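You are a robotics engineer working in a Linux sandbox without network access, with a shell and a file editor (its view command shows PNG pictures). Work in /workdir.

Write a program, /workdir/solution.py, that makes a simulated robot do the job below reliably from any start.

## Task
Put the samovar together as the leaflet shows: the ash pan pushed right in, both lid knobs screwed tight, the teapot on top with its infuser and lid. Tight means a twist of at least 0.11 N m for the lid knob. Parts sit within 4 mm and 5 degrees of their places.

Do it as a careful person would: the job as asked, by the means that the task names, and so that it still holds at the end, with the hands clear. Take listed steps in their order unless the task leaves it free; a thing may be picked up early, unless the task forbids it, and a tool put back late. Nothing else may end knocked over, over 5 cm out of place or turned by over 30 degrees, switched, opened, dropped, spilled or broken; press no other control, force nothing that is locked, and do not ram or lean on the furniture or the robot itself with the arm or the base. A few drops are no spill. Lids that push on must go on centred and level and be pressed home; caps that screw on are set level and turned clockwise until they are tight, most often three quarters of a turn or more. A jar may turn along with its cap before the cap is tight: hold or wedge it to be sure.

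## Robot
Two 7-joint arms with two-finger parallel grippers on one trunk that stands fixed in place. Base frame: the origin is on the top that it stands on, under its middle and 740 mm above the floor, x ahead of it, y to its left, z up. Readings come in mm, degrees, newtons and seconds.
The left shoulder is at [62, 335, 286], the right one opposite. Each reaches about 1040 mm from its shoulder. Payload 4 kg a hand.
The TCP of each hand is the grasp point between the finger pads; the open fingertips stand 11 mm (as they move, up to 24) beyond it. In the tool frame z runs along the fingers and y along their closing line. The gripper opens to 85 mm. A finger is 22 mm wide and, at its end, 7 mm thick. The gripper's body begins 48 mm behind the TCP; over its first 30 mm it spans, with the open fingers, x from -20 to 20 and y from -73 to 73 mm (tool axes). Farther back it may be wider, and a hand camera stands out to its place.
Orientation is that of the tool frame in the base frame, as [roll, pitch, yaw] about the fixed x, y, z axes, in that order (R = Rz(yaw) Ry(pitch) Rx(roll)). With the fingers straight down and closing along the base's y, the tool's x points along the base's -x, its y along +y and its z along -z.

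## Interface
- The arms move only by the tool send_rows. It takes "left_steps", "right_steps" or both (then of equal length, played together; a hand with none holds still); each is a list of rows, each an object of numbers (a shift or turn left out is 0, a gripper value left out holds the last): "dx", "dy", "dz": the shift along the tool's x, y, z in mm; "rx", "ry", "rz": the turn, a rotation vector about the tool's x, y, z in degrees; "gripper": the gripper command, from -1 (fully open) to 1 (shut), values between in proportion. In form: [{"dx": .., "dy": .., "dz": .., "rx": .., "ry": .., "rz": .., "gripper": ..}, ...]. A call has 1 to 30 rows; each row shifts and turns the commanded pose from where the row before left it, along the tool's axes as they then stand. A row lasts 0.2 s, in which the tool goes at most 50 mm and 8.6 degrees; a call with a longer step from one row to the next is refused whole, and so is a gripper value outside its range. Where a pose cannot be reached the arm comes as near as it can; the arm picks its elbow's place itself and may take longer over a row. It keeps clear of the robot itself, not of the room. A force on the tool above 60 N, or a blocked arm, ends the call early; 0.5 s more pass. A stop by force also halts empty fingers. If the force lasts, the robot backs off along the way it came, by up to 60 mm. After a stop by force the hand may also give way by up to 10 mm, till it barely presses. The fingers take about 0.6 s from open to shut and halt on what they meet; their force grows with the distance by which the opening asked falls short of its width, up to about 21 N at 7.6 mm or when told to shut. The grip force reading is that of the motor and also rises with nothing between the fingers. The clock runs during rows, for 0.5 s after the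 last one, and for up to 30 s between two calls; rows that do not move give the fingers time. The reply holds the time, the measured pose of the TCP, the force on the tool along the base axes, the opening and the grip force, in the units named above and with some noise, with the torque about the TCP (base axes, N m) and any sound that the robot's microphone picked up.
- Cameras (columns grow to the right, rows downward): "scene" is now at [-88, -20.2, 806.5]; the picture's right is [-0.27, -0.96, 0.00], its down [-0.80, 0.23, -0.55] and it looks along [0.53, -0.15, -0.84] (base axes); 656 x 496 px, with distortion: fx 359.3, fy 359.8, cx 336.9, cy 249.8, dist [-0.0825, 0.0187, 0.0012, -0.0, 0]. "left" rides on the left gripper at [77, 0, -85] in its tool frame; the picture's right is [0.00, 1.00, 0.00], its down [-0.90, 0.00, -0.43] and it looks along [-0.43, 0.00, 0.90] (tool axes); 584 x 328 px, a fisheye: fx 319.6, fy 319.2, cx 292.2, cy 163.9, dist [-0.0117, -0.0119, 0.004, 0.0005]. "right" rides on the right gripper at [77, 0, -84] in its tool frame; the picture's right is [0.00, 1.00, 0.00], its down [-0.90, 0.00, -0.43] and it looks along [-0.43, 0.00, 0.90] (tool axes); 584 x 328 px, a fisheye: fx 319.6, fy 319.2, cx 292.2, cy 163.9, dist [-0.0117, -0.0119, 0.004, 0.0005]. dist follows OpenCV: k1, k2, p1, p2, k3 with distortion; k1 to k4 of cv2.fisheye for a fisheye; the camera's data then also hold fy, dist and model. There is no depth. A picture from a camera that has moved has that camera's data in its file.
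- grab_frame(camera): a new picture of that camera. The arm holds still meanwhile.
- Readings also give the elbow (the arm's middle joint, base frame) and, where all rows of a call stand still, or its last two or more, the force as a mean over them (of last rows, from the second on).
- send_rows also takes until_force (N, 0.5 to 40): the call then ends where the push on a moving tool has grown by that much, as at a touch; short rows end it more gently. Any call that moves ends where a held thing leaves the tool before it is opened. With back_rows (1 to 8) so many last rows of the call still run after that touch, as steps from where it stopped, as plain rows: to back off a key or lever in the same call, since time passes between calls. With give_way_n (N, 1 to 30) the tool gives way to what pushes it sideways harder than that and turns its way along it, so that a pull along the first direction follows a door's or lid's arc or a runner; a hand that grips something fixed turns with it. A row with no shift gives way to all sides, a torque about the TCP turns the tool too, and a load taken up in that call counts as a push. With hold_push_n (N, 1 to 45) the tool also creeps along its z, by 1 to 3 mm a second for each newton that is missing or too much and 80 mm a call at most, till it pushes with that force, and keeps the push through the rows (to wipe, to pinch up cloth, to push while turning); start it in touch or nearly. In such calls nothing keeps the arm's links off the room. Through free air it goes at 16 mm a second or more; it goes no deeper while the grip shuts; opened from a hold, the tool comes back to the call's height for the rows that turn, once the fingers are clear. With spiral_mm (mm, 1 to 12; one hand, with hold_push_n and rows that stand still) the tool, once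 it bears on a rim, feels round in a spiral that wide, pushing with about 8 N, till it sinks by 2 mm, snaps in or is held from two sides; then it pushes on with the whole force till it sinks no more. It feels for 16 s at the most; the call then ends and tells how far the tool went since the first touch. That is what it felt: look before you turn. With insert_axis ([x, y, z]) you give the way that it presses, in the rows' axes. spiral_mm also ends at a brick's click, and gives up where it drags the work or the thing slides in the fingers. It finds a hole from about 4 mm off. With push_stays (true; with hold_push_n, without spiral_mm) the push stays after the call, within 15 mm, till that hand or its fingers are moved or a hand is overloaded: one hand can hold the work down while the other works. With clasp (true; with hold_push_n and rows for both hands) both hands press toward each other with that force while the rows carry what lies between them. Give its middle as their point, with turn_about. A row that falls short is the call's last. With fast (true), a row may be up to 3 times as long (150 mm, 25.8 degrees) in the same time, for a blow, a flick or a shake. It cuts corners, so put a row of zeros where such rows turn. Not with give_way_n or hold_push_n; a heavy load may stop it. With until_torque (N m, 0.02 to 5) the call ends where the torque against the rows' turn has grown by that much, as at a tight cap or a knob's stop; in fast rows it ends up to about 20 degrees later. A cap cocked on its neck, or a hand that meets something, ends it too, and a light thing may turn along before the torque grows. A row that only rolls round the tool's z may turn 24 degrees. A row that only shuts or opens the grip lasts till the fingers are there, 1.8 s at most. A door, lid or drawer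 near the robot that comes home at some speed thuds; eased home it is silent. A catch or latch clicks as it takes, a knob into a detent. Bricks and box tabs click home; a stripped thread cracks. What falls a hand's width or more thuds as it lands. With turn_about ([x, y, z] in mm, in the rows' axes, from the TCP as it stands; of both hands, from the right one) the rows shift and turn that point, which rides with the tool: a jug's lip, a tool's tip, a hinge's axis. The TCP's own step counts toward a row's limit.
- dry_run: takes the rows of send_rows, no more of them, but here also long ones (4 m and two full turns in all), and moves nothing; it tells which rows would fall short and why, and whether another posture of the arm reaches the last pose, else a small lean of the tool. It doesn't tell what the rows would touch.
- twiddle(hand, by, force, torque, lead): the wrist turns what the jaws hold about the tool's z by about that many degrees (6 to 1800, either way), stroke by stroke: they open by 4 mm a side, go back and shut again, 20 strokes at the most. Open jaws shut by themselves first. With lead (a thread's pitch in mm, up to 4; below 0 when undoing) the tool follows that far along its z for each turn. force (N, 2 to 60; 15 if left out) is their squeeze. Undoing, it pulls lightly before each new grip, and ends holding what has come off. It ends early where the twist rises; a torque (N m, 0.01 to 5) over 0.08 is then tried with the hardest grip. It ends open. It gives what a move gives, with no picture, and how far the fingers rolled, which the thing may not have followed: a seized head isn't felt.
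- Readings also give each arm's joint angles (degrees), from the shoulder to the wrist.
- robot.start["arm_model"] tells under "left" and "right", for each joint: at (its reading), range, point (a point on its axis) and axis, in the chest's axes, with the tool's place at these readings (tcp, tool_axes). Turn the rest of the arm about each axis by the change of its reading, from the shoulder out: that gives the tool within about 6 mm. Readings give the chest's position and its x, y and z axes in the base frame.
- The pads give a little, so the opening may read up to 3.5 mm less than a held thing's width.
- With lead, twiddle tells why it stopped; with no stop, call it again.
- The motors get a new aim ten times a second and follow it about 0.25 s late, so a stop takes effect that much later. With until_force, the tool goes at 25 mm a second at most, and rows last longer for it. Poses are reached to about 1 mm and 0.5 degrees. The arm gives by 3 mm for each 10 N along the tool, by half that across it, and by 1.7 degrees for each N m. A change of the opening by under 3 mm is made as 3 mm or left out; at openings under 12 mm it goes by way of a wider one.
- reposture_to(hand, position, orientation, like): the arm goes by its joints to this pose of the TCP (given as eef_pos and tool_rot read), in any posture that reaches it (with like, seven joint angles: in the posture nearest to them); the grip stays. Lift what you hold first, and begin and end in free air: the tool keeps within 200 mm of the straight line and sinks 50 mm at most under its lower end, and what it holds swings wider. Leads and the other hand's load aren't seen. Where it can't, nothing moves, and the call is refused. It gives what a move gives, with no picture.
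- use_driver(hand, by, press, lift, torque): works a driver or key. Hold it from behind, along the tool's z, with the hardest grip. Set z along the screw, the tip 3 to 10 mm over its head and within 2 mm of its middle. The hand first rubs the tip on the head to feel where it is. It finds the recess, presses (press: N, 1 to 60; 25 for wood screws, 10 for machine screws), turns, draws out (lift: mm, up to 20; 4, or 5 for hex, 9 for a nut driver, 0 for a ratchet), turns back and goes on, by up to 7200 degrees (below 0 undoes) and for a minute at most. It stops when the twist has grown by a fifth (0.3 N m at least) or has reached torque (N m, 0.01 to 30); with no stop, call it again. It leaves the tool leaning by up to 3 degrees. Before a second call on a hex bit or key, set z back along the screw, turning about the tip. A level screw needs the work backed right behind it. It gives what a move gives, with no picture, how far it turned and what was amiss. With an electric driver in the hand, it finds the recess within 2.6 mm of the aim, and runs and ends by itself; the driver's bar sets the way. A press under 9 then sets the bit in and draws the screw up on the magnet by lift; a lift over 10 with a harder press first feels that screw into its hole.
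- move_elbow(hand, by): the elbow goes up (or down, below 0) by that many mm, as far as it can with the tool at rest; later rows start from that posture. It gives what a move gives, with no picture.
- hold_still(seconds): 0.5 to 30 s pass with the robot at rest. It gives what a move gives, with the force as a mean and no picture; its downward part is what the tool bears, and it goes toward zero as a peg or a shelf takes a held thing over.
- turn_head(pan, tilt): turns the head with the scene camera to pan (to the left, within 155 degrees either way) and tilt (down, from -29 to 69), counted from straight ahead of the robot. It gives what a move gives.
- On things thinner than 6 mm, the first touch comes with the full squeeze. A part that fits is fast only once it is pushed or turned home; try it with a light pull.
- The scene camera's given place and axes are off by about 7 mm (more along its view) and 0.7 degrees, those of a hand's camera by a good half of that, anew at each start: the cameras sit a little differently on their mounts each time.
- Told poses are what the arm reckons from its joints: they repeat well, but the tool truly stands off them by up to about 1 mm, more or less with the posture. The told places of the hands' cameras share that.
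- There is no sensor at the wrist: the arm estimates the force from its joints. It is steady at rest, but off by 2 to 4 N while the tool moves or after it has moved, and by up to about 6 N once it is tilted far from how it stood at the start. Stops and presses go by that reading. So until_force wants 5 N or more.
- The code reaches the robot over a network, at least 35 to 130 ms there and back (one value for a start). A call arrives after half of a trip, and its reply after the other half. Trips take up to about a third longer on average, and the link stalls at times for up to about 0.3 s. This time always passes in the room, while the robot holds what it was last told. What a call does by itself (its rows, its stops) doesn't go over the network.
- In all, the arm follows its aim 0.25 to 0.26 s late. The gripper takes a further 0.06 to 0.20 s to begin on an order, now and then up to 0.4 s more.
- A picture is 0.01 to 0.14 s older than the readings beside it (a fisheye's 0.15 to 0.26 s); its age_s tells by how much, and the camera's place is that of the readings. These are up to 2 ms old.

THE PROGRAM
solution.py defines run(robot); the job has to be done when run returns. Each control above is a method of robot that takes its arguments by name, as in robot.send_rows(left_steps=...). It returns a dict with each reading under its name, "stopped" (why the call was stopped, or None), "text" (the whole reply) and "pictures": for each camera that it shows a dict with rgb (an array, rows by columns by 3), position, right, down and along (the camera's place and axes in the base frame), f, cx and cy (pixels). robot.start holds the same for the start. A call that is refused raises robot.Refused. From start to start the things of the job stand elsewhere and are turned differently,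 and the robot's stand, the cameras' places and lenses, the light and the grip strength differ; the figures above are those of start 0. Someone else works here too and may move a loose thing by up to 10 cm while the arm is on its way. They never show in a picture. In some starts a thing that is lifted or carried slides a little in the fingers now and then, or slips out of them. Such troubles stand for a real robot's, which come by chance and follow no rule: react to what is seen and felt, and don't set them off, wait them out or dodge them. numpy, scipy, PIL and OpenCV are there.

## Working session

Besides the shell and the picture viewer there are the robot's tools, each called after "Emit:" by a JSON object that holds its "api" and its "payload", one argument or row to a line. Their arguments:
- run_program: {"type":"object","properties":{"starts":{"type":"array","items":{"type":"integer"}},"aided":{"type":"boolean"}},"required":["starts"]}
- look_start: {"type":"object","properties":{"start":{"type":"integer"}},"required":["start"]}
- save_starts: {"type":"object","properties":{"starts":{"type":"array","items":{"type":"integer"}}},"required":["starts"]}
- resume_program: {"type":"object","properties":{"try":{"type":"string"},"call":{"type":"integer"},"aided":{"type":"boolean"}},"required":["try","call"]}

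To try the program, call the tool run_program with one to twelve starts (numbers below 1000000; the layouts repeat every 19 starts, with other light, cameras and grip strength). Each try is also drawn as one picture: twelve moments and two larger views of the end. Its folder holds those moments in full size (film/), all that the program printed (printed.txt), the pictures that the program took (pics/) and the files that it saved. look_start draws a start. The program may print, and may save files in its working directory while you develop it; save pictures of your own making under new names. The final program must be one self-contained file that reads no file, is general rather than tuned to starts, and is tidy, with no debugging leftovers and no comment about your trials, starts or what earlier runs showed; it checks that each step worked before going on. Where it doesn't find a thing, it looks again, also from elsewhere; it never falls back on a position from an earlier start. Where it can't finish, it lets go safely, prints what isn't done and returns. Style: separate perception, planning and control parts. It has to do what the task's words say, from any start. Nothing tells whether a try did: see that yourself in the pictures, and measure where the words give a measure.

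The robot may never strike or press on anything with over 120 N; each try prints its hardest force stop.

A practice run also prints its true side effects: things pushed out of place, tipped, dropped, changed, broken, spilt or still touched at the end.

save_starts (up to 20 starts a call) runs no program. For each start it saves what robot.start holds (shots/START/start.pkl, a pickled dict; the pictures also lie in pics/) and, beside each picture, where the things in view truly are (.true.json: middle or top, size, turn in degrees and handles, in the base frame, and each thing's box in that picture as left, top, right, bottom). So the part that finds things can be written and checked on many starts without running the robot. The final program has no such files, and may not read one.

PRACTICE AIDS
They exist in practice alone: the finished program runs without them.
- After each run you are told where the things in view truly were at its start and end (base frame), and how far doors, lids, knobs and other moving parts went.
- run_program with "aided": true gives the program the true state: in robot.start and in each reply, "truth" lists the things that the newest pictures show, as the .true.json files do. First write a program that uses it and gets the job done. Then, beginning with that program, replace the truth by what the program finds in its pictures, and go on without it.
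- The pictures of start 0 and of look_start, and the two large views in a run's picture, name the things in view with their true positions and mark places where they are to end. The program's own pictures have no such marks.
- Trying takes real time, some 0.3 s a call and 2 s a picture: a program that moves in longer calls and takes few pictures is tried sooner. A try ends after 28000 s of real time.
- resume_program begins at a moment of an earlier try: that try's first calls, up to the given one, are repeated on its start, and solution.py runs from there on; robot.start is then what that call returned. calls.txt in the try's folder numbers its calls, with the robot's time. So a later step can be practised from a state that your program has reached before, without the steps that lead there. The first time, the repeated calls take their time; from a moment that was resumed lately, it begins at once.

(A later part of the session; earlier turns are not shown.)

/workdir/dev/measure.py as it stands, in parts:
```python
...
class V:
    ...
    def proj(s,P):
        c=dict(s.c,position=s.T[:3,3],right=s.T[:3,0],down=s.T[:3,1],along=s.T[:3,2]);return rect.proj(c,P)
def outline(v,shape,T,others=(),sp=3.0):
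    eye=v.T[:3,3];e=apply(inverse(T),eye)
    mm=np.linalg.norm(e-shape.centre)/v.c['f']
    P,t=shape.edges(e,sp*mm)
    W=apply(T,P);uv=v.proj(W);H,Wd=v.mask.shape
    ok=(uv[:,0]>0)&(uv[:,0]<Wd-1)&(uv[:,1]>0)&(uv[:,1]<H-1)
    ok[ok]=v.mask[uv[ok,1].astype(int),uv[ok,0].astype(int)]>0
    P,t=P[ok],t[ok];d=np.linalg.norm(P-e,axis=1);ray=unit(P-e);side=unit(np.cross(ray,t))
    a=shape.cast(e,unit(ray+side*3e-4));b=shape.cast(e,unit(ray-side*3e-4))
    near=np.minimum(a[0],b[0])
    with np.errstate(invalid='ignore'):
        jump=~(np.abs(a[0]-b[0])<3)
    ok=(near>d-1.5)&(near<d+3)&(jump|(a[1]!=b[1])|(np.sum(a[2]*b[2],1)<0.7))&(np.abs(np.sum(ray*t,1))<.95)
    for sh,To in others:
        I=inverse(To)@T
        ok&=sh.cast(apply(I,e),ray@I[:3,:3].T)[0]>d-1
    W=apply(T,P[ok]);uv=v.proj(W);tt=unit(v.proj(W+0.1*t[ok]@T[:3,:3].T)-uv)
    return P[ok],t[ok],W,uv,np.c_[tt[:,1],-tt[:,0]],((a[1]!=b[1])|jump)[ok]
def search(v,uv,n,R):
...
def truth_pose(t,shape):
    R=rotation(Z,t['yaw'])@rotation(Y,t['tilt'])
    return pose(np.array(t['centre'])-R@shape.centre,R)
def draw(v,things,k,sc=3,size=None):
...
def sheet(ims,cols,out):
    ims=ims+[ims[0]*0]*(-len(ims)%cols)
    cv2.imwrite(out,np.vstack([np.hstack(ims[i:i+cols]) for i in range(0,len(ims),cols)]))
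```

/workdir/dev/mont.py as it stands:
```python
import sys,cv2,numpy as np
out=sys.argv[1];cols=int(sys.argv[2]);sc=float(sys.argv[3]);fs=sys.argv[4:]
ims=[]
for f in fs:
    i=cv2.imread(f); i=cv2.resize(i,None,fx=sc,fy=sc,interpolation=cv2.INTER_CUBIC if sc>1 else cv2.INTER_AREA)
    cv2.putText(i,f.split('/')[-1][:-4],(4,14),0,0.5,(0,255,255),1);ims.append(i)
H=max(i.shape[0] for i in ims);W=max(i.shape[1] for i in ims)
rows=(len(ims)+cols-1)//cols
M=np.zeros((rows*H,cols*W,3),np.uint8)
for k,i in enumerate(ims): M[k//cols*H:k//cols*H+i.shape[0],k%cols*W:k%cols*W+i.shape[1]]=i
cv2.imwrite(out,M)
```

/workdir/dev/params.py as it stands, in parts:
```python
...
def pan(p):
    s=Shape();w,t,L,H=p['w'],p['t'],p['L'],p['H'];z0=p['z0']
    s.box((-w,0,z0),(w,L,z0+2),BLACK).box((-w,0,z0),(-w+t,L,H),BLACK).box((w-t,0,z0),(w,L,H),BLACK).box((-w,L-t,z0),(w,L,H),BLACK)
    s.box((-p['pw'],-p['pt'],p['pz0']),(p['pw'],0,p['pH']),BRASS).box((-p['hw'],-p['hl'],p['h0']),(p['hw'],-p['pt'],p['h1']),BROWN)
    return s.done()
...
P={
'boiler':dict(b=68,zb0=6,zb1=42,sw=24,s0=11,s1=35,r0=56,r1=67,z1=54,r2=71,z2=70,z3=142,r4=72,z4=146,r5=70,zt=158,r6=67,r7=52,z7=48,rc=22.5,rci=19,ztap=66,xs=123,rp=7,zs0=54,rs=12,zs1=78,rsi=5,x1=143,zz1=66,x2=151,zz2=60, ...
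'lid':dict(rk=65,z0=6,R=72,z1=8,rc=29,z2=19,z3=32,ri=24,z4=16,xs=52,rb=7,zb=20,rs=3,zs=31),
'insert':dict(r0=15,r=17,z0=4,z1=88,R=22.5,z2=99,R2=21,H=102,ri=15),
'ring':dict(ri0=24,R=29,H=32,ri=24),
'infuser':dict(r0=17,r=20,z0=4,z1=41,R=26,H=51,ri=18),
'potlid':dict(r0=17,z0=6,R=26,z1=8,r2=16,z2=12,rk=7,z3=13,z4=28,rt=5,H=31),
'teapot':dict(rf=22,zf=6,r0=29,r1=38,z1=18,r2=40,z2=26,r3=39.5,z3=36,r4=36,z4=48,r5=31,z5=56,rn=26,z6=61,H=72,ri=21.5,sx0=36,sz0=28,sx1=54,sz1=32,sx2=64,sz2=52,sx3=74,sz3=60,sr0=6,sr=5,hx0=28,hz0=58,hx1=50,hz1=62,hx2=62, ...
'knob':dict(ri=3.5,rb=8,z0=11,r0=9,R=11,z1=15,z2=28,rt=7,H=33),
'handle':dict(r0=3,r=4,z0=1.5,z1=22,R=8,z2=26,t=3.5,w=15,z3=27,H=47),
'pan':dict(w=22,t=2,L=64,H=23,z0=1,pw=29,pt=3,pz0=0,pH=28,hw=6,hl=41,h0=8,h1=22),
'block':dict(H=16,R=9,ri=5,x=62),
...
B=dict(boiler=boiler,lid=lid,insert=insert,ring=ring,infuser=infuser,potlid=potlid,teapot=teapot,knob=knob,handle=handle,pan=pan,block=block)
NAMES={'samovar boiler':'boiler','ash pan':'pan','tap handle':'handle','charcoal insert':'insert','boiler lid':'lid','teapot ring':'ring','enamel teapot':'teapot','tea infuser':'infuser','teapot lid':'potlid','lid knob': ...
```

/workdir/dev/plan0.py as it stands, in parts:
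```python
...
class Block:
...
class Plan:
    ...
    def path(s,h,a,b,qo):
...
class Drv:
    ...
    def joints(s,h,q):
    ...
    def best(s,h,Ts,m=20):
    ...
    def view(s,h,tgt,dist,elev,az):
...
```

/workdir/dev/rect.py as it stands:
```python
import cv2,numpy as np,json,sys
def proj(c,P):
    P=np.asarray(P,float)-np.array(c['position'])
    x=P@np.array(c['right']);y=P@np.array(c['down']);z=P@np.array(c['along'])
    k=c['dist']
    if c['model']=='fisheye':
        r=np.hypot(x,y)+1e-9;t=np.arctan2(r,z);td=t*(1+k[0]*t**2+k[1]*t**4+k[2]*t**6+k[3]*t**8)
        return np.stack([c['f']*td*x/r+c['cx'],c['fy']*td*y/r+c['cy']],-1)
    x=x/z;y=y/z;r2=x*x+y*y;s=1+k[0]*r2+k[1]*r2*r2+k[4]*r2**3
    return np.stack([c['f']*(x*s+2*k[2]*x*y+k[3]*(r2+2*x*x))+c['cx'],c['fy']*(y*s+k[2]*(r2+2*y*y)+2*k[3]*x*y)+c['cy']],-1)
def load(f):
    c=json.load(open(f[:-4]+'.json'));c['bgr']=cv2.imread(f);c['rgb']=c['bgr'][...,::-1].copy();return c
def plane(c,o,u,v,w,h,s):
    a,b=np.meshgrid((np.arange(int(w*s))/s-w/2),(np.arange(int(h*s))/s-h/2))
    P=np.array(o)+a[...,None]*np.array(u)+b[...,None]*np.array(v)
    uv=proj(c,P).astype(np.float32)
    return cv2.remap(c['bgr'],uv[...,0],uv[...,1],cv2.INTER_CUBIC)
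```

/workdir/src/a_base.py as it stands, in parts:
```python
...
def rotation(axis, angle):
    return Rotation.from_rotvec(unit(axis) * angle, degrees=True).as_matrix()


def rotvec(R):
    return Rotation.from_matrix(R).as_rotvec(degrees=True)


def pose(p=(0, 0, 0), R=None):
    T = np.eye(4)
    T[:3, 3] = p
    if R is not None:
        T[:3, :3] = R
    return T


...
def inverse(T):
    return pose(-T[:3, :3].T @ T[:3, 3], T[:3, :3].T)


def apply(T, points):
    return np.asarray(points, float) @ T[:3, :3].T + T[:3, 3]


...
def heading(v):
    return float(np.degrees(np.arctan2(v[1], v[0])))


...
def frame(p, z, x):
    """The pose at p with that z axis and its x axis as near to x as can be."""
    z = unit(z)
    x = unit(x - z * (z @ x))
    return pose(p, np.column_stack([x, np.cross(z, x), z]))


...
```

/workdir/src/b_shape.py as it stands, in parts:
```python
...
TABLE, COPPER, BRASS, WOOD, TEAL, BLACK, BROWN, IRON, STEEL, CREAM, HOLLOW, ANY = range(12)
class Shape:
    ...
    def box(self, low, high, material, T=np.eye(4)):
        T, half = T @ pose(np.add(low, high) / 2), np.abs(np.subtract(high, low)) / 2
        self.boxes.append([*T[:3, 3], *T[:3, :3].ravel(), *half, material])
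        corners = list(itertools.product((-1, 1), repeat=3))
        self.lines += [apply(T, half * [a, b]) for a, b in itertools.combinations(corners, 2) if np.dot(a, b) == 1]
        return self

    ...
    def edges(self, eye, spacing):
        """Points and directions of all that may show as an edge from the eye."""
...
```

View /workdir/pics/a.png

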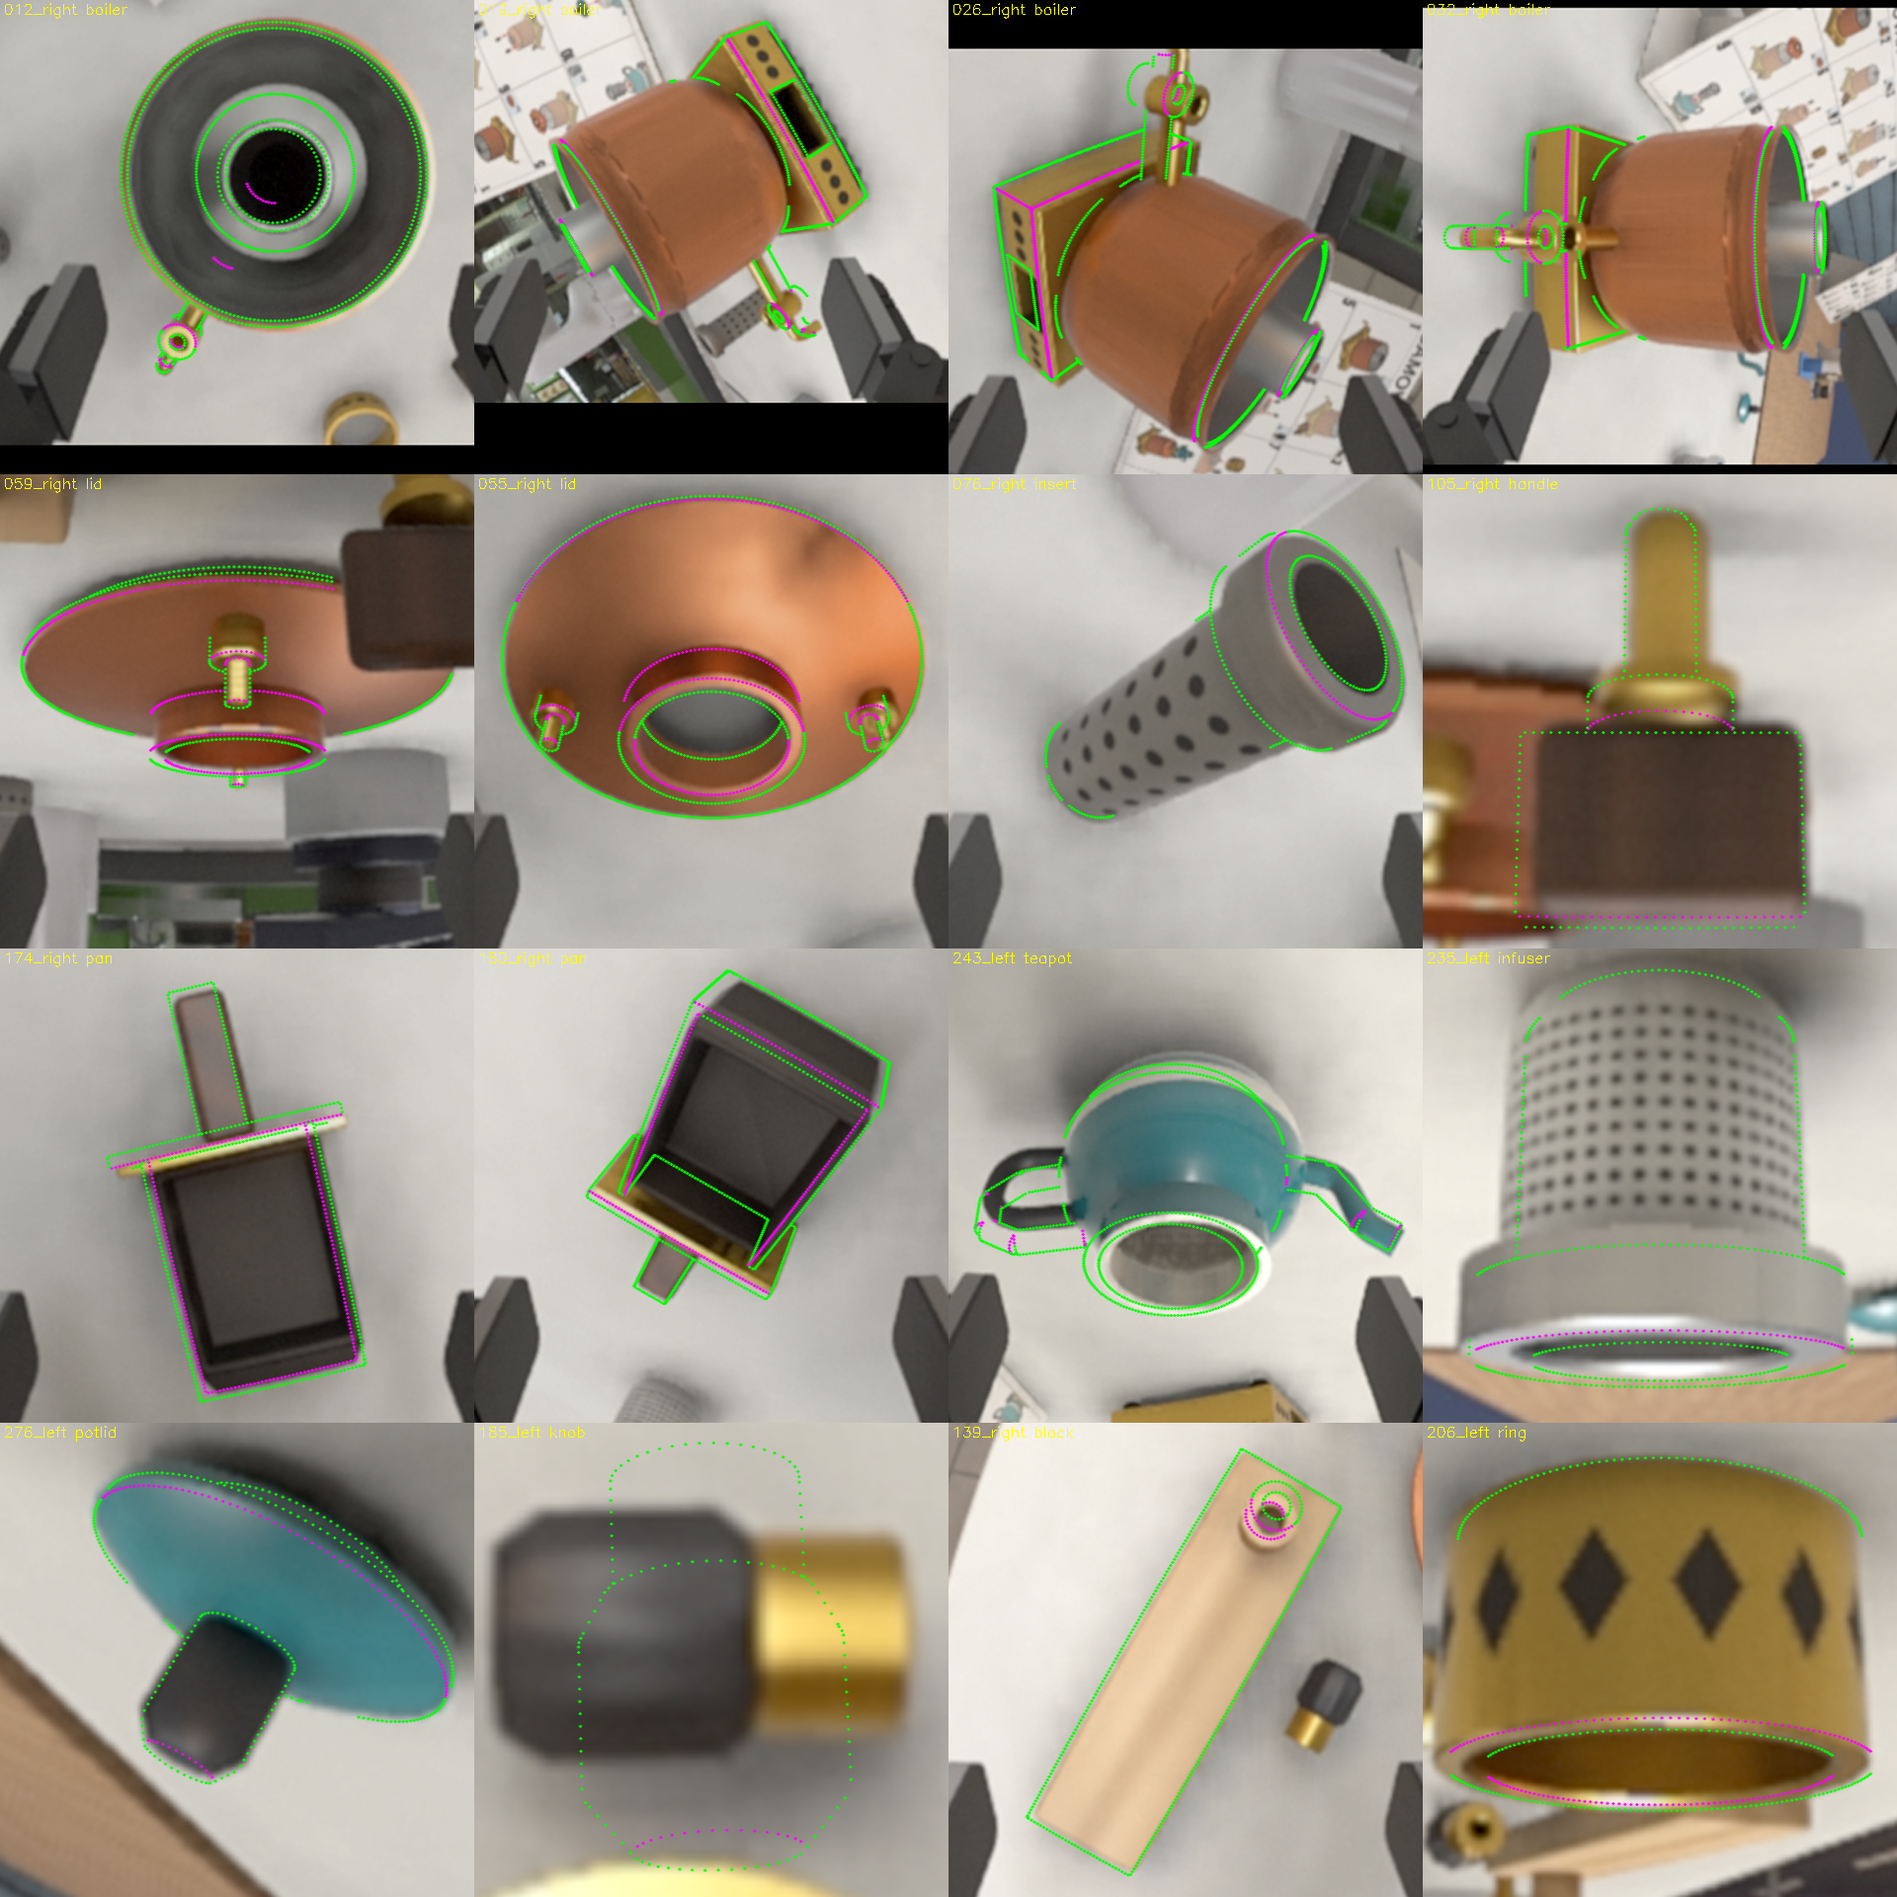

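```bash
cd /workdir; python3 - <<'EOF'
import re
s=open('dev/measure.py').read()
s=s.replace("P,t=shape.edges(e,sp*mm)\n","P,t=shape.edges(e,sp*mm);idx=np.arange(len(P))\n")
s=s.replace("P,t=P[ok],t[ok];d=","P,t,idx=P[ok],t[ok],idx[ok];d=")
s=s.replace("ok=(near>d-1.5)&(near<d+3)","ok=(np.maximum(a[0],b[0])>d-1.5)&(np.abs(near-d)<5)")
s=s.replace("return P[ok],t[ok],W,uv","return P[ok],(idx[ok],e,sp*mm),W,uv")
s=s.replace("R=rotation(Z,t['yaw'])@rotation(Y,t['tilt'])","R=rotation(Z,t['yaw'])@rotation(X,t['tilt'])")
s+='''
def bundle(vs,th,P,rounds=(5,4,3,2.5,2,2),fixed=(),maxd=330,only=None):
    import scipy.sparse as sp_
    cams={v.cam:np.eye(4) for v in vs};loc={id(v):np.eye(4) for v in vs}
    P0={n:dict(p) for n,p in P.items()}
    col={};n=0
    def slot(k,m):
        nonlocal n
        col[k]=n;n+=m
    for c in cams: slot(c,6)
    for v in vs: slot(id(v),6)
    for k in range(len(th)): slot(('t',k),3)
    for nm in P: slot(nm,len(P[nm]))
    def vec(T): return np.r_[T[:3,3],rotvec(T[:3,:3])]
    for R in rounds:
        H=np.zeros((n,n));g=np.zeros(n);res={}
        pert={nm:[B[nm](dict(P[nm],**{k:P[nm][k]+1e-4})) for k in P[nm]] for nm in {t[0] for t in th}}
        for v in vs:
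            v.T=v.T0@cams[v.cam]@loc[id(v)]
            for k,(nm,sh,T) in enumerate(th):
                if np.linalg.norm(apply(T,sh.centre)-v.T[:3,3])>maxd: continue
                Pl,(idx,e,sp),W,uv,nn,st=outline(v,sh,T,[(s,To) for j,(_,s,To) in enumerate(th) if j!=k and s is not None])
                if len(W)<10: continue
                off,stg=search(v,uv,nn,R)
                w=np.minimum(stg/40,1)*np.where(st,1,.4)/(1+(off/(R/4))**2)
                G=np.stack([np.sum((v.proj(W+.01*a)-uv)*nn,1)/.01 for a in np.eye(3)],1)
                Gc=G@v.T[:3,:3];Pc=apply(inverse(v.T),W)
                Jc=-np.c_[Gc,np.cross(Pc,Gc)*np.pi/180]
                Jt=np.c_[G[:,:2],np.cross(W-T[:3,3],G)[:,2]*np.pi/180]
                Js=np.zeros((len(W),len(P[nm])));base=sh.edges(e,sp)[0]
                for j,s2 in enumerate(pert[nm]):
                    Q=s2.edges(e,sp)[0]
                    if Q.shape==base.shape:
                        dd=(Q[idx]-Pl)/1e-4
                        if np.abs(dd).max()<30: Js[:,j]=np.sum(dd@T[:3,:3].T*G,1)
                J=np.c_[Jc,Jc,Jt,Js];c=np.r_[col[v.cam]+np.arange(6),col[id(v)]+np.arange(6),col['t',k]+np.arange(3),col[nm]+np.arange(Js.shape[1])]
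                H[np.ix_(c,c)]+=J.T@(J*w[:,None]);g[c]+=J.T@(w*off);res.setdefault(nm,[]).append(np.abs(off[stg>20]))
        def prior(k,x,sig):
            c=col[k]+np.arange(len(x));H[c,c]+=1/np.array(sig)**2;g[c]-=x/np.array(sig)**2
        for c in cams: prior(c,vec(cams[c]),[3]*3+[.4]*3)
        for v in vs: prior(id(v),vec(loc[id(v)]),[.15]*3+[.03]*3)
        for k in range(len(th)): prior(('t',k),np.zeros(3),[2,2,2])
        for nm in P: prior(nm,np.array([P[nm][k]-P0[nm][k] for k in P[nm]]),[.001 if (nm,k) in fixed else 1.5 for k in P[nm]])
        x=np.linalg.solve(H,g)
        def upd(T,d): return T@pose(d[:3],Rotation.from_rotvec(d[3:6],degrees=True).as_matrix())
        for c in cams: cams[c]=upd(cams[c],x[col[c]:])
        for v in vs: loc[id(v)]=upd(loc[id(v)],x[col[id(v)]:]);v.T=v.T0@cams[v.cam]@loc[id(v)]
        for nm in P:
            for j,k in enumerate(P[nm]): P[nm][k]+=x[col[nm]+j]
        for k,(nm,sh,T) in enumerate(th):
            d=x[col['t',k]:];th[k]=(nm,B[nm](P[nm]),pose(T[:3,3]+[d[0],d[1],0],rotation(Z,d[2])@T[:3,:3]))
        print(R,{k:round(float(np.median(np.concatenate(r))),2) for k,r in res.items()})
    for c in cams: print(c,np.round(vec(cams[c]),2))
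    print('view rms',np.round(np.std([vec(l) for l in loc.values()],0),2))
    for nm in P: print(repr(nm)+':dict('+','.join('%s=%.1f'%kv for kv in P[nm].items())+'),')
'''
open('dev/measure.py','w').write(s)
s=open('dev/params.py').read()
s=s.replace("ztap=66,xs=123,rp=7,zs0=54,rs=12,zs1=78,rsi=5,x1=143,zz1=66,x2=151,zz2=60,x3=152,zz3=44","ztap=77,xs=123,rp=7,zs0=65,rs=12,zs1=90,rsi=5,x1=143,zz1=77,x2=151,zz2=71,x3=152,zz3=56")
s=s.replace("hx0=28,hz0=58,hx1=50,hz1=62,hx2=62,hz2=57,hx3=64,hz3=44,hx4=54,hz4=34,hx5=38,hz5=30","hx0=28,hz0=53,hx1=50,hz1=54,hx2=60,hz2=49,hx3=63,hz3=39,hx4=55,hz4=27,hx5=38,hz5=21").replace("sx1=54,sz1=32,sx2=64","sx1=56,sz1=30,sx2=66").replace("x=62","x=56").replace("rb=8,z0=11,r0=9","rb=8.5,z0=12,r0=9").replace("rb=7,zb=20","rb=7,zb=20")
s=s.replace("s.box((-w,0,z0),(w,L,z0+2),BLACK).box((-w,0,z0),(-w+t,L,H),BLACK).box((w-t,0,z0),(w,L,H),BLACK).box((-w,L-t,z0),(w,L,H),BLACK)","s.box((-w,0,z0),(w,L,z0+2),BLACK).box((-w,0,z0),(-w+t,L,H),BLACK).box((w-t,0,z0),(w,L,H),BLACK).box((-w,L-t,z0),(w,L,H),BLACK).box((-w,0,z0),(w,t,H),BLACK)").replace("w=22,t=2,L=64","w=22,t=2,L=62").replace("hl=41","hl=43")
open('dev/params.py','w').write(s)
EOF
cat > dev/fit1.py <<'EOF'
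import sys;sys.path[:0]=['/workdir/src','/workdir/dev']
from measure import *
vs={f.split('/')[-1][:3]:V(f) for f in sorted(glob.glob('runs/006_start17/pics/*.png'))[3:]}
tr=json.load(open('shots/17/pics/000_scene.true.json'))['things']
th=[]
for t in tr:
    n=NAMES[t['name']]
    if n=='leaflet':continue
    if t['centre'][:2]==[423,-8]: t['centre'][:2]=[415,60];t['yaw']=32
    sh=B[n](P[n]);th.append((n,sh,truth_pose(t,sh)))
ix={n:i for i,(n,_,_) in enumerate(th)}
bundle(list(vs.values()),th,P,rounds=(6,5,4,3,3,2.5,2,2))
for n,sh,T in th: print(n,np.round(apply(T,sh.centre),1),round(heading(T[:3,0]),1),np.round(np.ptp(sh.hull,axis=0),1))
pickle.dump((P,[(n,T) for n,_,T in th],{k:v.T for k,v in vs.items()}),open('dev/fit17.pkl','wb'))
L=[('012','boiler'),('019','boiler'),('026','boiler'),('032','boiler'),('059','lid'),('055','lid'),('076','insert'),('105','handle'),('174','pan'),('180','pan'),('243','teapot'),('235','infuser'),('276','potlid'),('185','knob'),('139','block'),('206','ring')]
sheet([draw(vs[a],th,ix[b]) for a,b in L],4,'pics/a.png')
EOF
time python3 dev/fit1.py
```

```text
6 {'boiler': 2.11, 'pan': 1.8, 'ring': 1.45, 'handle': 1.63, 'insert': 1.44, 'lid': 1.4, 'knob': 1.81, 'block': 1.12, 'infuser': 1.45, 'potlid': 1.46, 'teapot': 2.43}
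5 {'boiler': 1.4, 'pan': 0.96, 'ring': 0.74, 'handle': 0.8, 'insert': 0.7, 'lid': 0.63, 'knob': 0.91, 'block': 0.69, 'infuser': 0.81, 'potlid': 0.45, 'teapot': 1.61}
4 {'boiler': 0.9, 'pan': 0.69, 'ring': 0.47, 'handle': 0.59, 'insert': 0.42, 'lid': 0.36, 'knob': 0.61, 'block': 0.54, 'infuser': 0.62, 'potlid': 0.18, 'teapot': 1.13}
3 {'boiler': 0.73, 'pan': 0.57, 'ring': 0.37, 'handle': 0.55, 'insert': 0.24, 'lid': 0.28, 'knob': 0.5, 'block': 0.5, 'infuser': 0.55, 'potlid': 0.14, 'teapot': 0.81}
3 {'boiler': 0.66, 'pan': 0.53, 'ring': 0.34, 'handle': 0.55, 'insert': 0.23, 'lid': 0.24, 'knob': 0.45, 'block': 0.5, 'infuser': 0.47, 'potlid': 0.13, 'teapot': 0.71}
2.5 {'boiler': 0.58, 'pan': 0.44, 'ring': 0.32, 'handle': 0.54, 'insert': 0.23, 'lid': 0.22, 'knob': 0.38, 'block': 0.48, 'infuser': 0.42, 'potlid': 0.13, 'teapot': 0.61}
2 {'boiler': 0.51, 'pan': 0.42, 'ring': 0.31, 'handle': 0.52, 'insert': 0.23, 'lid': 0.21, 'knob': 0.33, 'block': 0.48, 'infuser': 0.41, 'potlid': 0.12, 'teapot': 0.53}
2 {'boiler': 0.48, 'pan': 0.41, 'ring': 0.31, 'handle': 0.53, 'insert': 0.22, 'lid': 0.21, 'knob': 0.33, 'block': 0.48, 'infuser': 0.39, 'potlid': 0.12, 'teapot': 0.52}
006_start17_right [-0.3  -1.27 -0.91 -0.27 -0.22  0.1 ]
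006_start17_left [ 1.24 -1.01  2.94 -0.49 -0.06 -0.32]
view rms [0.15 0.17 0.09 0.02 0.02 0.02]
'boiler':dict(b=70.2,zb0=7.8,zb1=43.0,sw=22.5,s0=13.0,s1=41.3,r0=58.7,r1=65.5,z1=55.5,r2=72.2,z2=74.1,z3=140.8,r4=72.9,z4=142.4,r5=68.3,zt=160.9,r6=66.7,r7=57.8,z7=50.4,rc=22.3,rci=19.9,ztap=75.0,xs=120.2,rp=6.8,zs0=63.0,rs=10.8,zs1=88.2,rsi=5.1,x1=145.2,zz1=75.1,x2=150.5,zz2=69.6,x3=152.2,zz3=53.3,rq=4.7),
'lid':dict(rk=65.0,z0=5.5,R=72.0,z1=8.5,rc=27.7,z2=15.5,z3=29.5,ri=23.9,z4=13.9,xs=53.8,rb=6.0,zb=19.4,rs=1.7,zs=30.7),
'insert':dict(r0=15.9,r=18.0,z0=2.4,z1=89.7,R=22.5,z2=100.1,R2=21.6,H=101.7,ri=14.8),
'ring':dict(ri0=24.8,R=28.6,H=31.8,ri=25.0),
'infuser':dict(r0=17.5,r=20.9,z0=5.3,z1=38.9,R=25.7,H=50.2,ri=18.9),
'potlid':dict(r0=15.9,z0=7.4,R=25.8,z1=7.4,r2=16.4,z2=12.0,rk=7.2,z3=14.1,z4=27.0,rt=5.0,H=29.8),
'teapot':dict(rf=24.0,zf=4.2,r0=29.7,r1=38.9,z1=22.0,r2=38.9,z2=22.3,r3=39.3,z3=36.9,r4=35.2,z4=46.5,r5=29.6,z5=55.3,rn=24.7,z6=59.4,H=71.2,ri=22.9,sx0=36.4,sz0=26.0,sx1=57.9,sz1=30.5,sx2=63.8,sz2=54.0,sx3=73.3,sz3=61.5,sr0=4.7,sr=4.9,hx0=28.4,hz0=49.6,hx1=52.4,hz1=52.3,hx2=60.8,hz2=47.7,hx3=64.2,hz3=37.9,hx4=58.9,hz4=23.8,hx5=38.0,hz5=20.8,hr=3.9),
'knob':dict(ri=8.1,rb=8.2,z0=11.5,r0=8.3,R=10.5,z1=14.5,z2=28.1,rt=8.0,H=32.5),
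'handle':dict(r0=4.2,r=4.5,z0=1.9,z1=21.5,R=7.8,z2=23.5,t=3.4,w=14.4,z3=25.3,H=45.2),
'pan':dict(w=21.6,t=-0.1,L=60.9,H=20.4,z0=0.5,pw=28.7,pt=2.5,pz0=0.8,pH=27.6,hw=6.6,hl=41.4,h0=8.8,h1=22.0),
'block':dict(H=14.7,R=9.7,ri=5.3,x=56.1),
boiler [359.7 243.4  90.9] 65.8 [229.6 145.6 172.2]
pan [582.9 160.5  14.1] 132.8 [ 57.3 102.4  27.1]
handle [ 220.4 -175.    23.1] 139.6 [15.1 28.7 45.2]
insert [147.1 196.2  50.8] 177.0 [ 44.7  44.7 101.7]
lid [163.9 -67.5  15.3] -47.9 [143.9 143.9  30.7]
ring [462.1  84.3  15.9] 148.0 [57.3 56.8 31.8]
teapot [610.1 511.7  35.6] 129.0 [144.   78.4  71.2]
infuser [684.5 305.4  25.6] 42.0 [51.4 51.4 50.2]
potlid [778.3 509.8  15.4] -175.0 [51.6 51.6 29.8]
knob [300.  -58.8  11. ] 120.5 [20.3 20.3 32.5]
knob [415.3  59.7  11. ] 31.8 [20.3 20.3 32.5]
block [334.9 -99.2  15. ] 30.2 [160.  44.  30.]
real	0m24.391s
user	0m30.354s
sys	0m0.518s
```

View /workdir/pics/a.png

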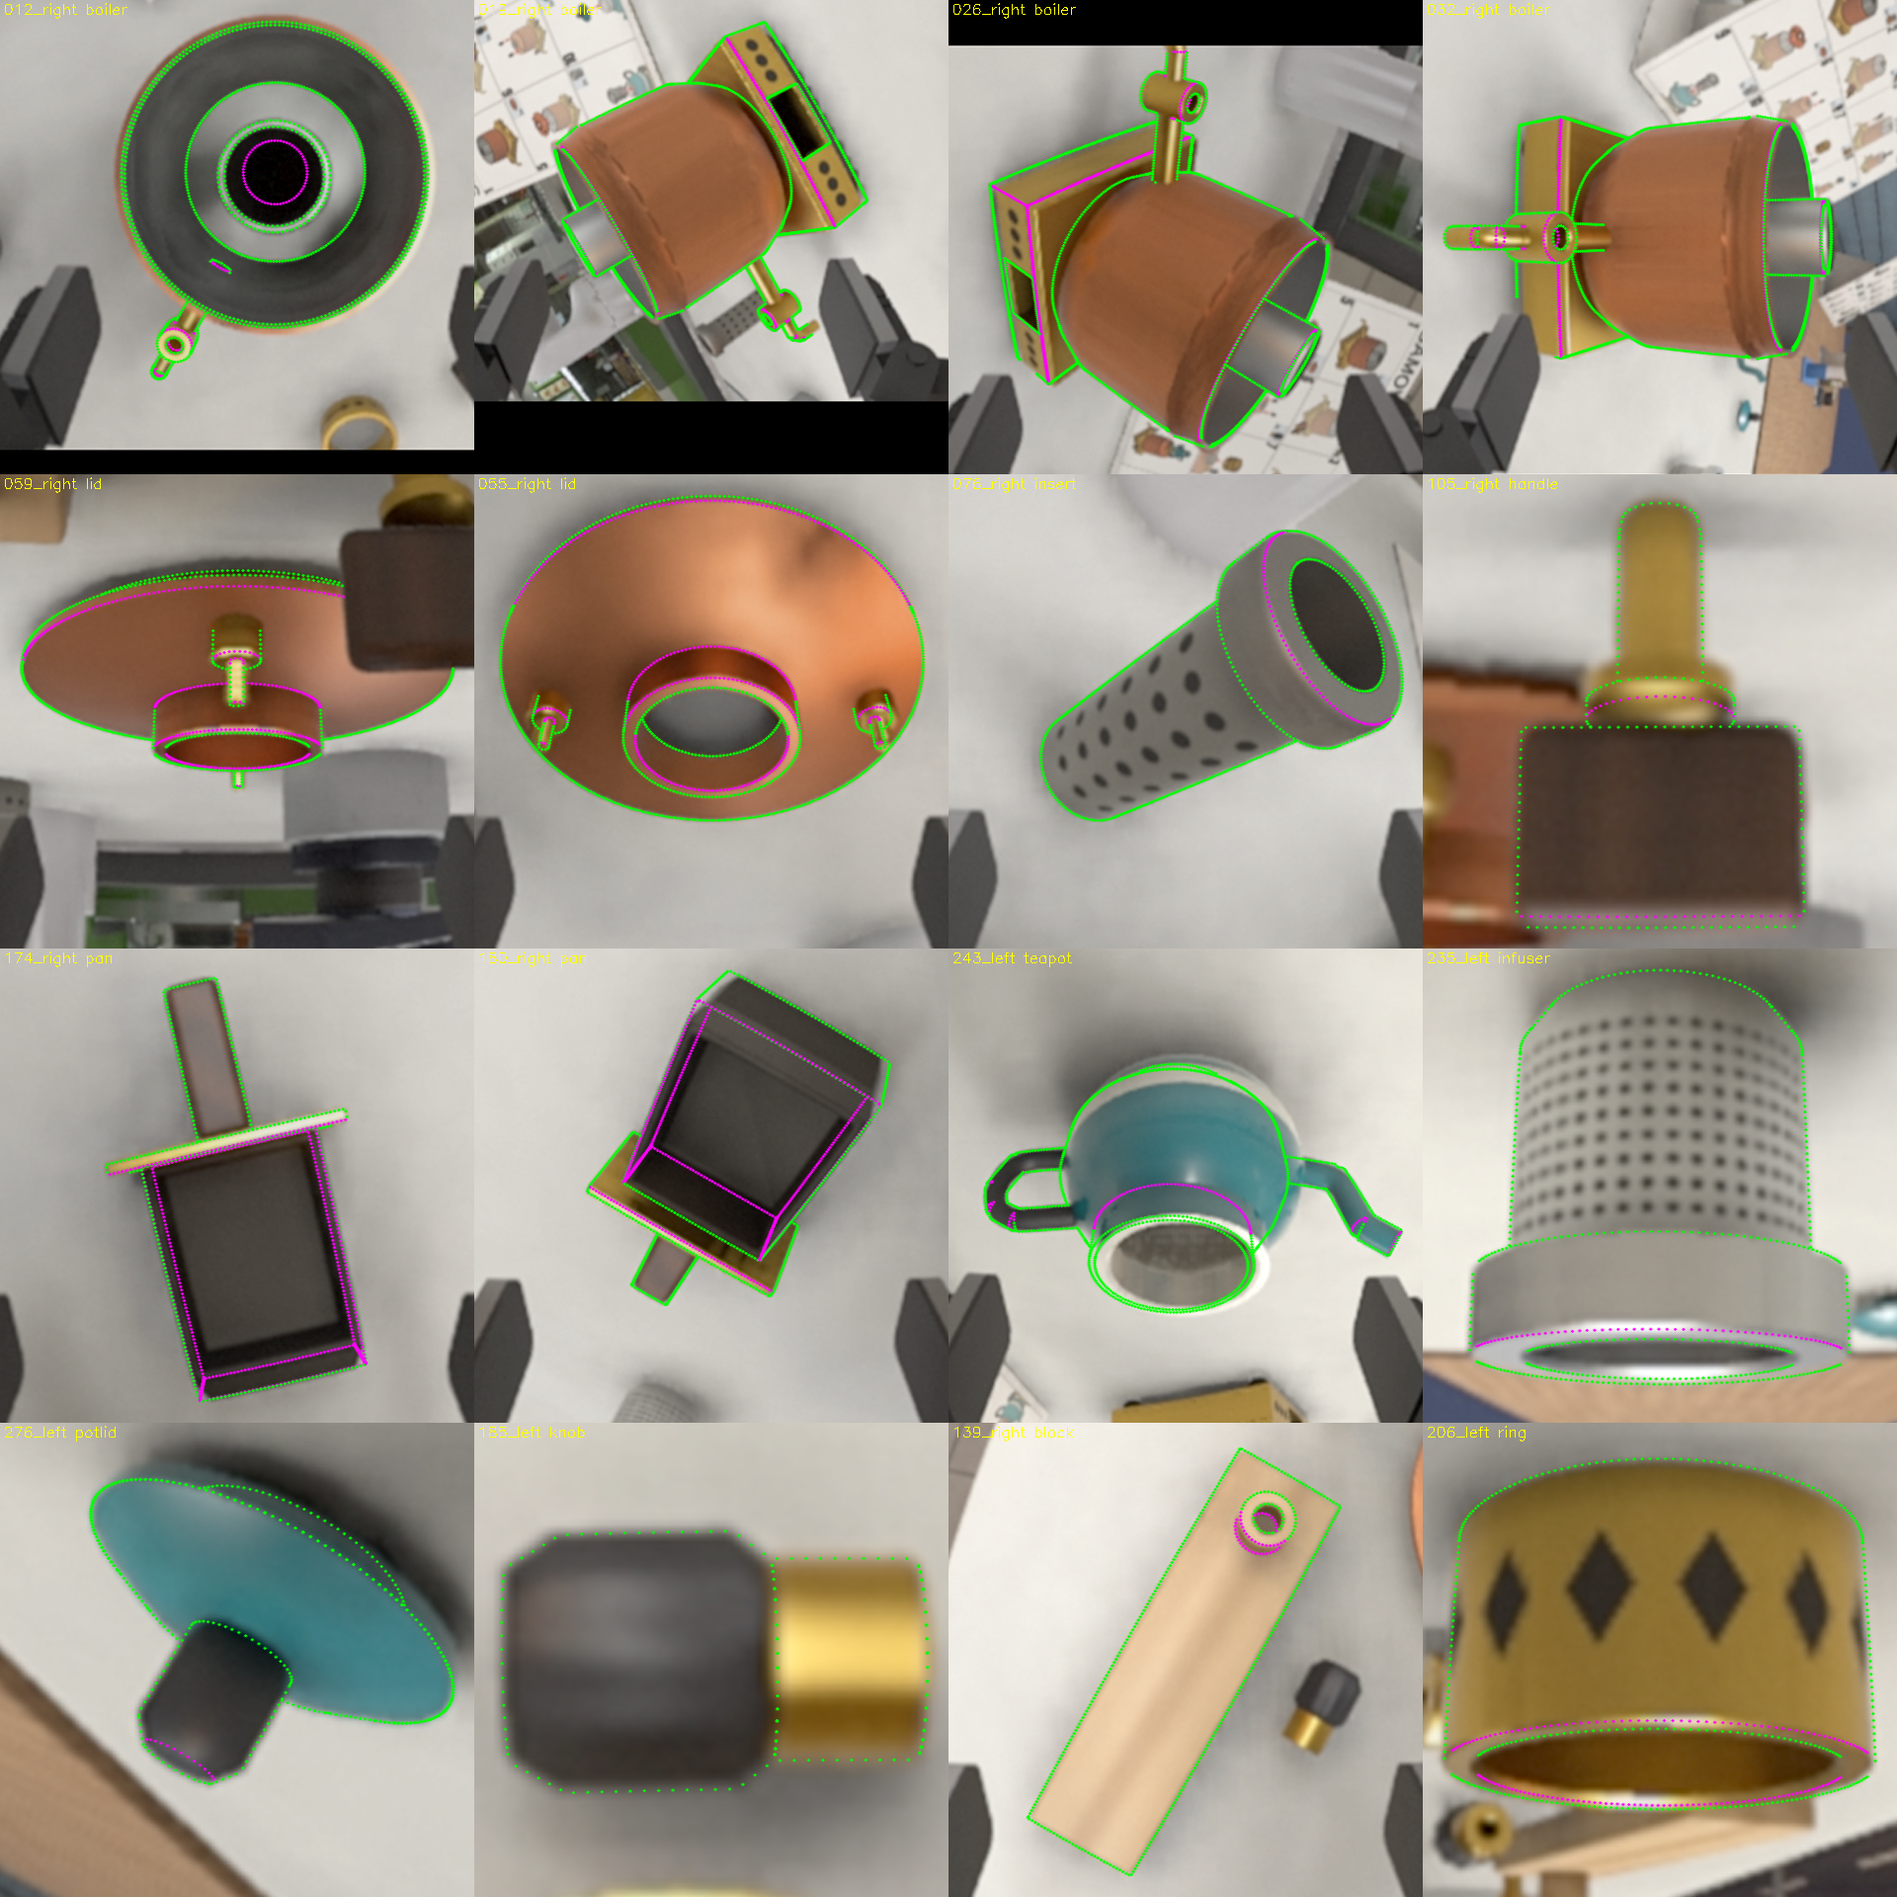

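```bash
cd /workdir; cat > solution.py <<'EOF'
import sys,os,time
sys.path[:0]=['/workdir/dev','/workdir/src']
import numpy as np
def run(robot):
    from plan0 import Drv,Block,pose,rotation,Z,frame,X,Y
    np.set_printoptions(suppress=True,linewidth=150)
    d=Drv(robot,([0,560,0],28))
    tr={t['name']:t for t in robot.start['truth']}
    d.joints('left',[-10,5,0,50,0,100,140])
    b=tr['samovar boiler'];ya=b['yaw'];R=rotation(Z,ya)
    c=np.array(b['centre'])+42.5*R[:,0];c[2]=0
    d.P.blocks=[k for k in d.P.blocks if k.name!='samovar boiler']+[Block('b',pose(c+90*Z,R),(74,74,90),True),Block('b',pose(c+22*Z,R),(70,70,22)),Block('b',pose(c+45*Z-115*R[:,0],R),(42,12,45))]
    for p,dist,el,az in [((0,-70,25),150,30,-90),((0,-70,25),170,20,-60),((0,-70,25),150,35,-130),((0,-50,160),170,10,-90),((0,0,170),190,50,-100),((-120,0,80),150,25,-90),((-120,0,80),140,60,-140)]:
        d.view('right',c+R@p,dist,el,ya+az)
    for n,vs in [('ash pan',[(20,0),(20,180),(20,90),(20,-90),(50,180),(50,0),(30,135),(30,45)]),('lid knob',[(25,-90),(25,90),(88,0)]),('boiler lid',[(12,0),(12,90),(12,-90),(12,45)])]:
        t=tr[n]
        for el,az in vs: d.view('right',t['centre'],190 if 'boiler' in n else 140,el,az+t['yaw'])
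    d.view('right',[0,0,150],330,15,-20);d.view('right',[0,0,400],400,0,-60);d.view('right',[-50,0,700],400,-10,-40)
    d.joints('right',[-10,5,0,50,0,100,-140])
    for n,vs in [('enamel teapot',[(15,90),(15,-90),(88,0),(30,0),(30,180)]),('teapot lid',[(15,180+142),(15,270+142)]),('teapot ring',[(60,0),(60,180)])]:
        t=tr[n]
        for el,az in vs: d.view('left',t['centre'],170 if 'enamel' in n else 130,el,az+t['yaw'])
    d.view('left',c+R@[-120,0,80],140,85,0)
    G=frame([450,-20,480],-Y,Z)
    bb=d.best('left',[G,frame([450,-20,480],-Y-0.3*Z,Z),frame([450,-20,480],-Y-0.6*Z,Z)]);d.joints('left',bb[1]);G=d.T('left');print('G',G.tolist())
    for v in (-G[:3,0],G[:3,0],G[:3,1],-G[:3,1]):
        if d.view('right',G[:3,3]-60*G[:3,2],260,np.degrees(np.arcsin(v[2])),np.degrees(np.arctan2(v[1],v[0]))):
            for g in (0,0.5,1,-1):
                d.st=robot.send_rows(left_steps=[{'gripper':g}]);print(g,d.st['left_opening'],d.st['left_grasp_force']);
                if g in (0,1): robot.grab_frame(camera='right');robot.grab_frame(camera='left')
EOF
```

```text
(no output)
```

Emit:
{"api": "run_program", "payload": {
  "starts": [9],
  "aided": true
}}

```text
start 9: the program ran to its end; ended at 150 s after 73 calls; force stops 0; side effects: none; picture: runs/007_start9/film.png
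truly, at the start (base frame, mm): samovar boiler middle [305.0, 43.0, 90.0], turned -69.0 degrees; ash pan middle [541.0, 54.0, 14.0], turned -82.0 degrees; tap handle middle [230.0, -86.0, 24.0], turned 143.0 degrees; charcoal insert middle [413.0, -110.0, 51.0], turned -40.0 degrees; boiler lid middle [73.0, -161.0, 16.0], turned -48.0 degrees; teapot ring middle [518.0, 261.0, 16.0], turned 18.0 degrees; enamel teapot middle [725.0, 276.0, 36.0], turned -99.0 degrees; tea infuser middle [695.0, 70.0, 26.0], turned 148.0 degrees; teapot lid middle [825.0, 178.0, 16.0], turned -142.0 degrees; lid knob middle [399.0, -244.0, 11.0], turned 35.0 degrees; lid knob middle [514.0, -124.0, 11.0], turned -64.0 degrees; small parts block middle [338.0, -213.0, 15.0], turned 39.0 degrees; samovar leaflet middle [382.0, 481.0, 133.0], turned 28.0 degrees
truly, at the end (base frame, mm): samovar boiler middle [305.0, 43.0, 90.0], turned -69.0 degrees; ash pan middle [541.0, 54.0, 14.0], turned -82.0 degrees; tap handle middle [230.0, -86.0, 24.0], turned 143.0 degrees; charcoal insert middle [413.0, -110.0, 51.0], turned -40.0 degrees; boiler lid middle [73.0, -161.0, 16.0], turned -48.0 degrees; teapot ring middle [518.0, 261.0, 16.0], turned 18.0 degrees; enamel teapot middle [725.0, 276.0, 36.0], turned -99.0 degrees; tea infuser middle [695.0, 70.0, 26.0], turned 148.0 degrees; teapot lid middle [825.0, 178.0, 16.0], turned -142.0 degrees; lid knob middle [399.0, -244.0, 11.0], turned 35.0 degrees; lid knob middle [514.0, -124.0, 11.0], turned -64.0 degrees
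1.76292459  25.        ] 170 20 -129.0
no view [254.880008   -21.76292459  25.        ] 150 35 -199.0
no view [273.55161653 -14.5955656  160.        ] 170 10 -159.0
VIEW right [320.23063786   3.32283187 170.        ] 190 50 -169.0 13.6
no view [277.22648391 115.35248305  80.        ] 150 25 -159.0
no view [277.22648391 115.35248305  80.        ] 140 60 -209.0
no view [541.0, 54.0, 14.0] 140 20 -82.0
no view [541.0, 54.0, 14.0] 140 20 98.0
no view [541.0, 54.0, 14.0] 140 20 8.0
no view [541.0, 54.0, 14.0] 140 20 -172.0
VIEW right [541.0, 54.0, 14.0] 140 50 98.0 20.6
VIEW right [541.0, 54.0, 14.0] 140 50 -82.0 32.9
no view [541.0, 54.0, 14.0] 140 30 53.0
VIEW right [541.0, 54.0, 14.0] 140 30 -37.0 41.4
VIEW right [514.0, -124.0, 11.0] 140 25 -154.0 51.8
no view [514.0, -124.0, 11.0] 140 25 26.0
VIEW right [514.0, -124.0, 11.0] 140 88 -64.0 60.6
no view [73.0, -161.0, 16.0] 190 12 -48.0
no view [73.0, -161.0, 16.0] 190 12 42.0
no view [73.0, -161.0, 16.0] 190 12 -138.0
VIEW right [73.0, -161.0, 16.0] 190 12 -3.0 79.8
VIEW right [0, 0, 150] 330 15 -20 85.0
  repo right [ -27.   70. -108.  106. -101.    7.  121.] dq [  0.1 -35.1  40.6   0.1  -3.4  46.8 -22.6] dt 5.1 span 39 
VIEW right [0, 0, 400] 400 0 -60 100.6
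  repo right [ -39.   72. -105.  115.  -54.   74.  129.] dq [-2.2 -8.   7.6 -0.  -5.1  9.6  5.8] dt 3.2 span 38 
VIEW right [-50, 0, 700] 400 -10 -40 105.0
no view [725.0, 276.0, 36.0] 170 15 -9.0
no view [725.0, 276.0, 36.0] 170 15 -189.0
no view [725.0, 276.0, 36.0] 170 88 -99.0
no view [725.0, 276.0, 36.0] 170 30 -99.0
no view [725.0, 276.0, 36.0] 170 30 81.0
no view [825.0, 178.0, 16.0] 130 15 180.0
no view [825.0, 178.0, 16.0] 130 15 270.0
no view [518.0, 261.0, 16.0] 130 60 18.0
no view [518.0, 261.0, 16.0] 130 60 198.0
VIEW left [277.22648391 115.35248305  80.        ] 140 85 0 130.1
G [[0.0010030754052929303, -0.9999994860819758, -0.00014722607110145836, 450.2], [-0.2873587691510876, -0.00014722607110201347, -0.9578230087633395, -19.6], [0.9578224948453151, 0.0010030754052928748, -0.28735876915108755, 480.2], [0.0, 0.0, 0.0, 1.0]]
no view [450.20883356  37.86938053 497.44152615] 260 -73.30000000000004 90.20000000000003
VIEW right [450.20883356  37.86938053 497.44152615] 260 73.30000000000004 -89.79999999999998 144.4
0 42.9 0.0
0.5 20.9 0.2
1 0.0 23.2
-1 85.1 0.1
no view [450.20883356  37.86938053 497.44152615] 260 0.0574719968943323 -179.9915645632174
no view [450.20883356  37.86938053 497.44152615] 260 -0.0574719968943323 0.008435436782613838
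```

```bash
cd /workdir; grep -v "^VIEW\|^no view" runs/007_start9/printed.txt | cut -c1-200| head -20; F=($(ls runs/007_start9/pics/*.png | tail -n +4)); python3 dev/mont.py pics/a.png 4 0.85 ${F[@]}
```

```text
  repo right [ -27.   70. -108.  106. -101.    7.  121.] dq [  0.1 -35.1  40.6   0.1  -3.4  46.8 -22.6] dt 5.1 span 39 
  repo right [ -39.   72. -105.  115.  -54.   74.  129.] dq [-2.2 -8.   7.6 -0.  -5.1  9.6  5.8] dt 3.2 span 38 
G [[0.0010030754052929303, -0.9999994860819758, -0.00014722607110145836, 450.2], [-0.2873587691510876, -0.00014722607110201347, -0.9578230087633395, -19.6], [0.9578224948453151, 0.0010030754052928748,
0 42.9 0.0
0.5 20.9 0.2
1 0.0 23.2
-1 85.1 0.1
```

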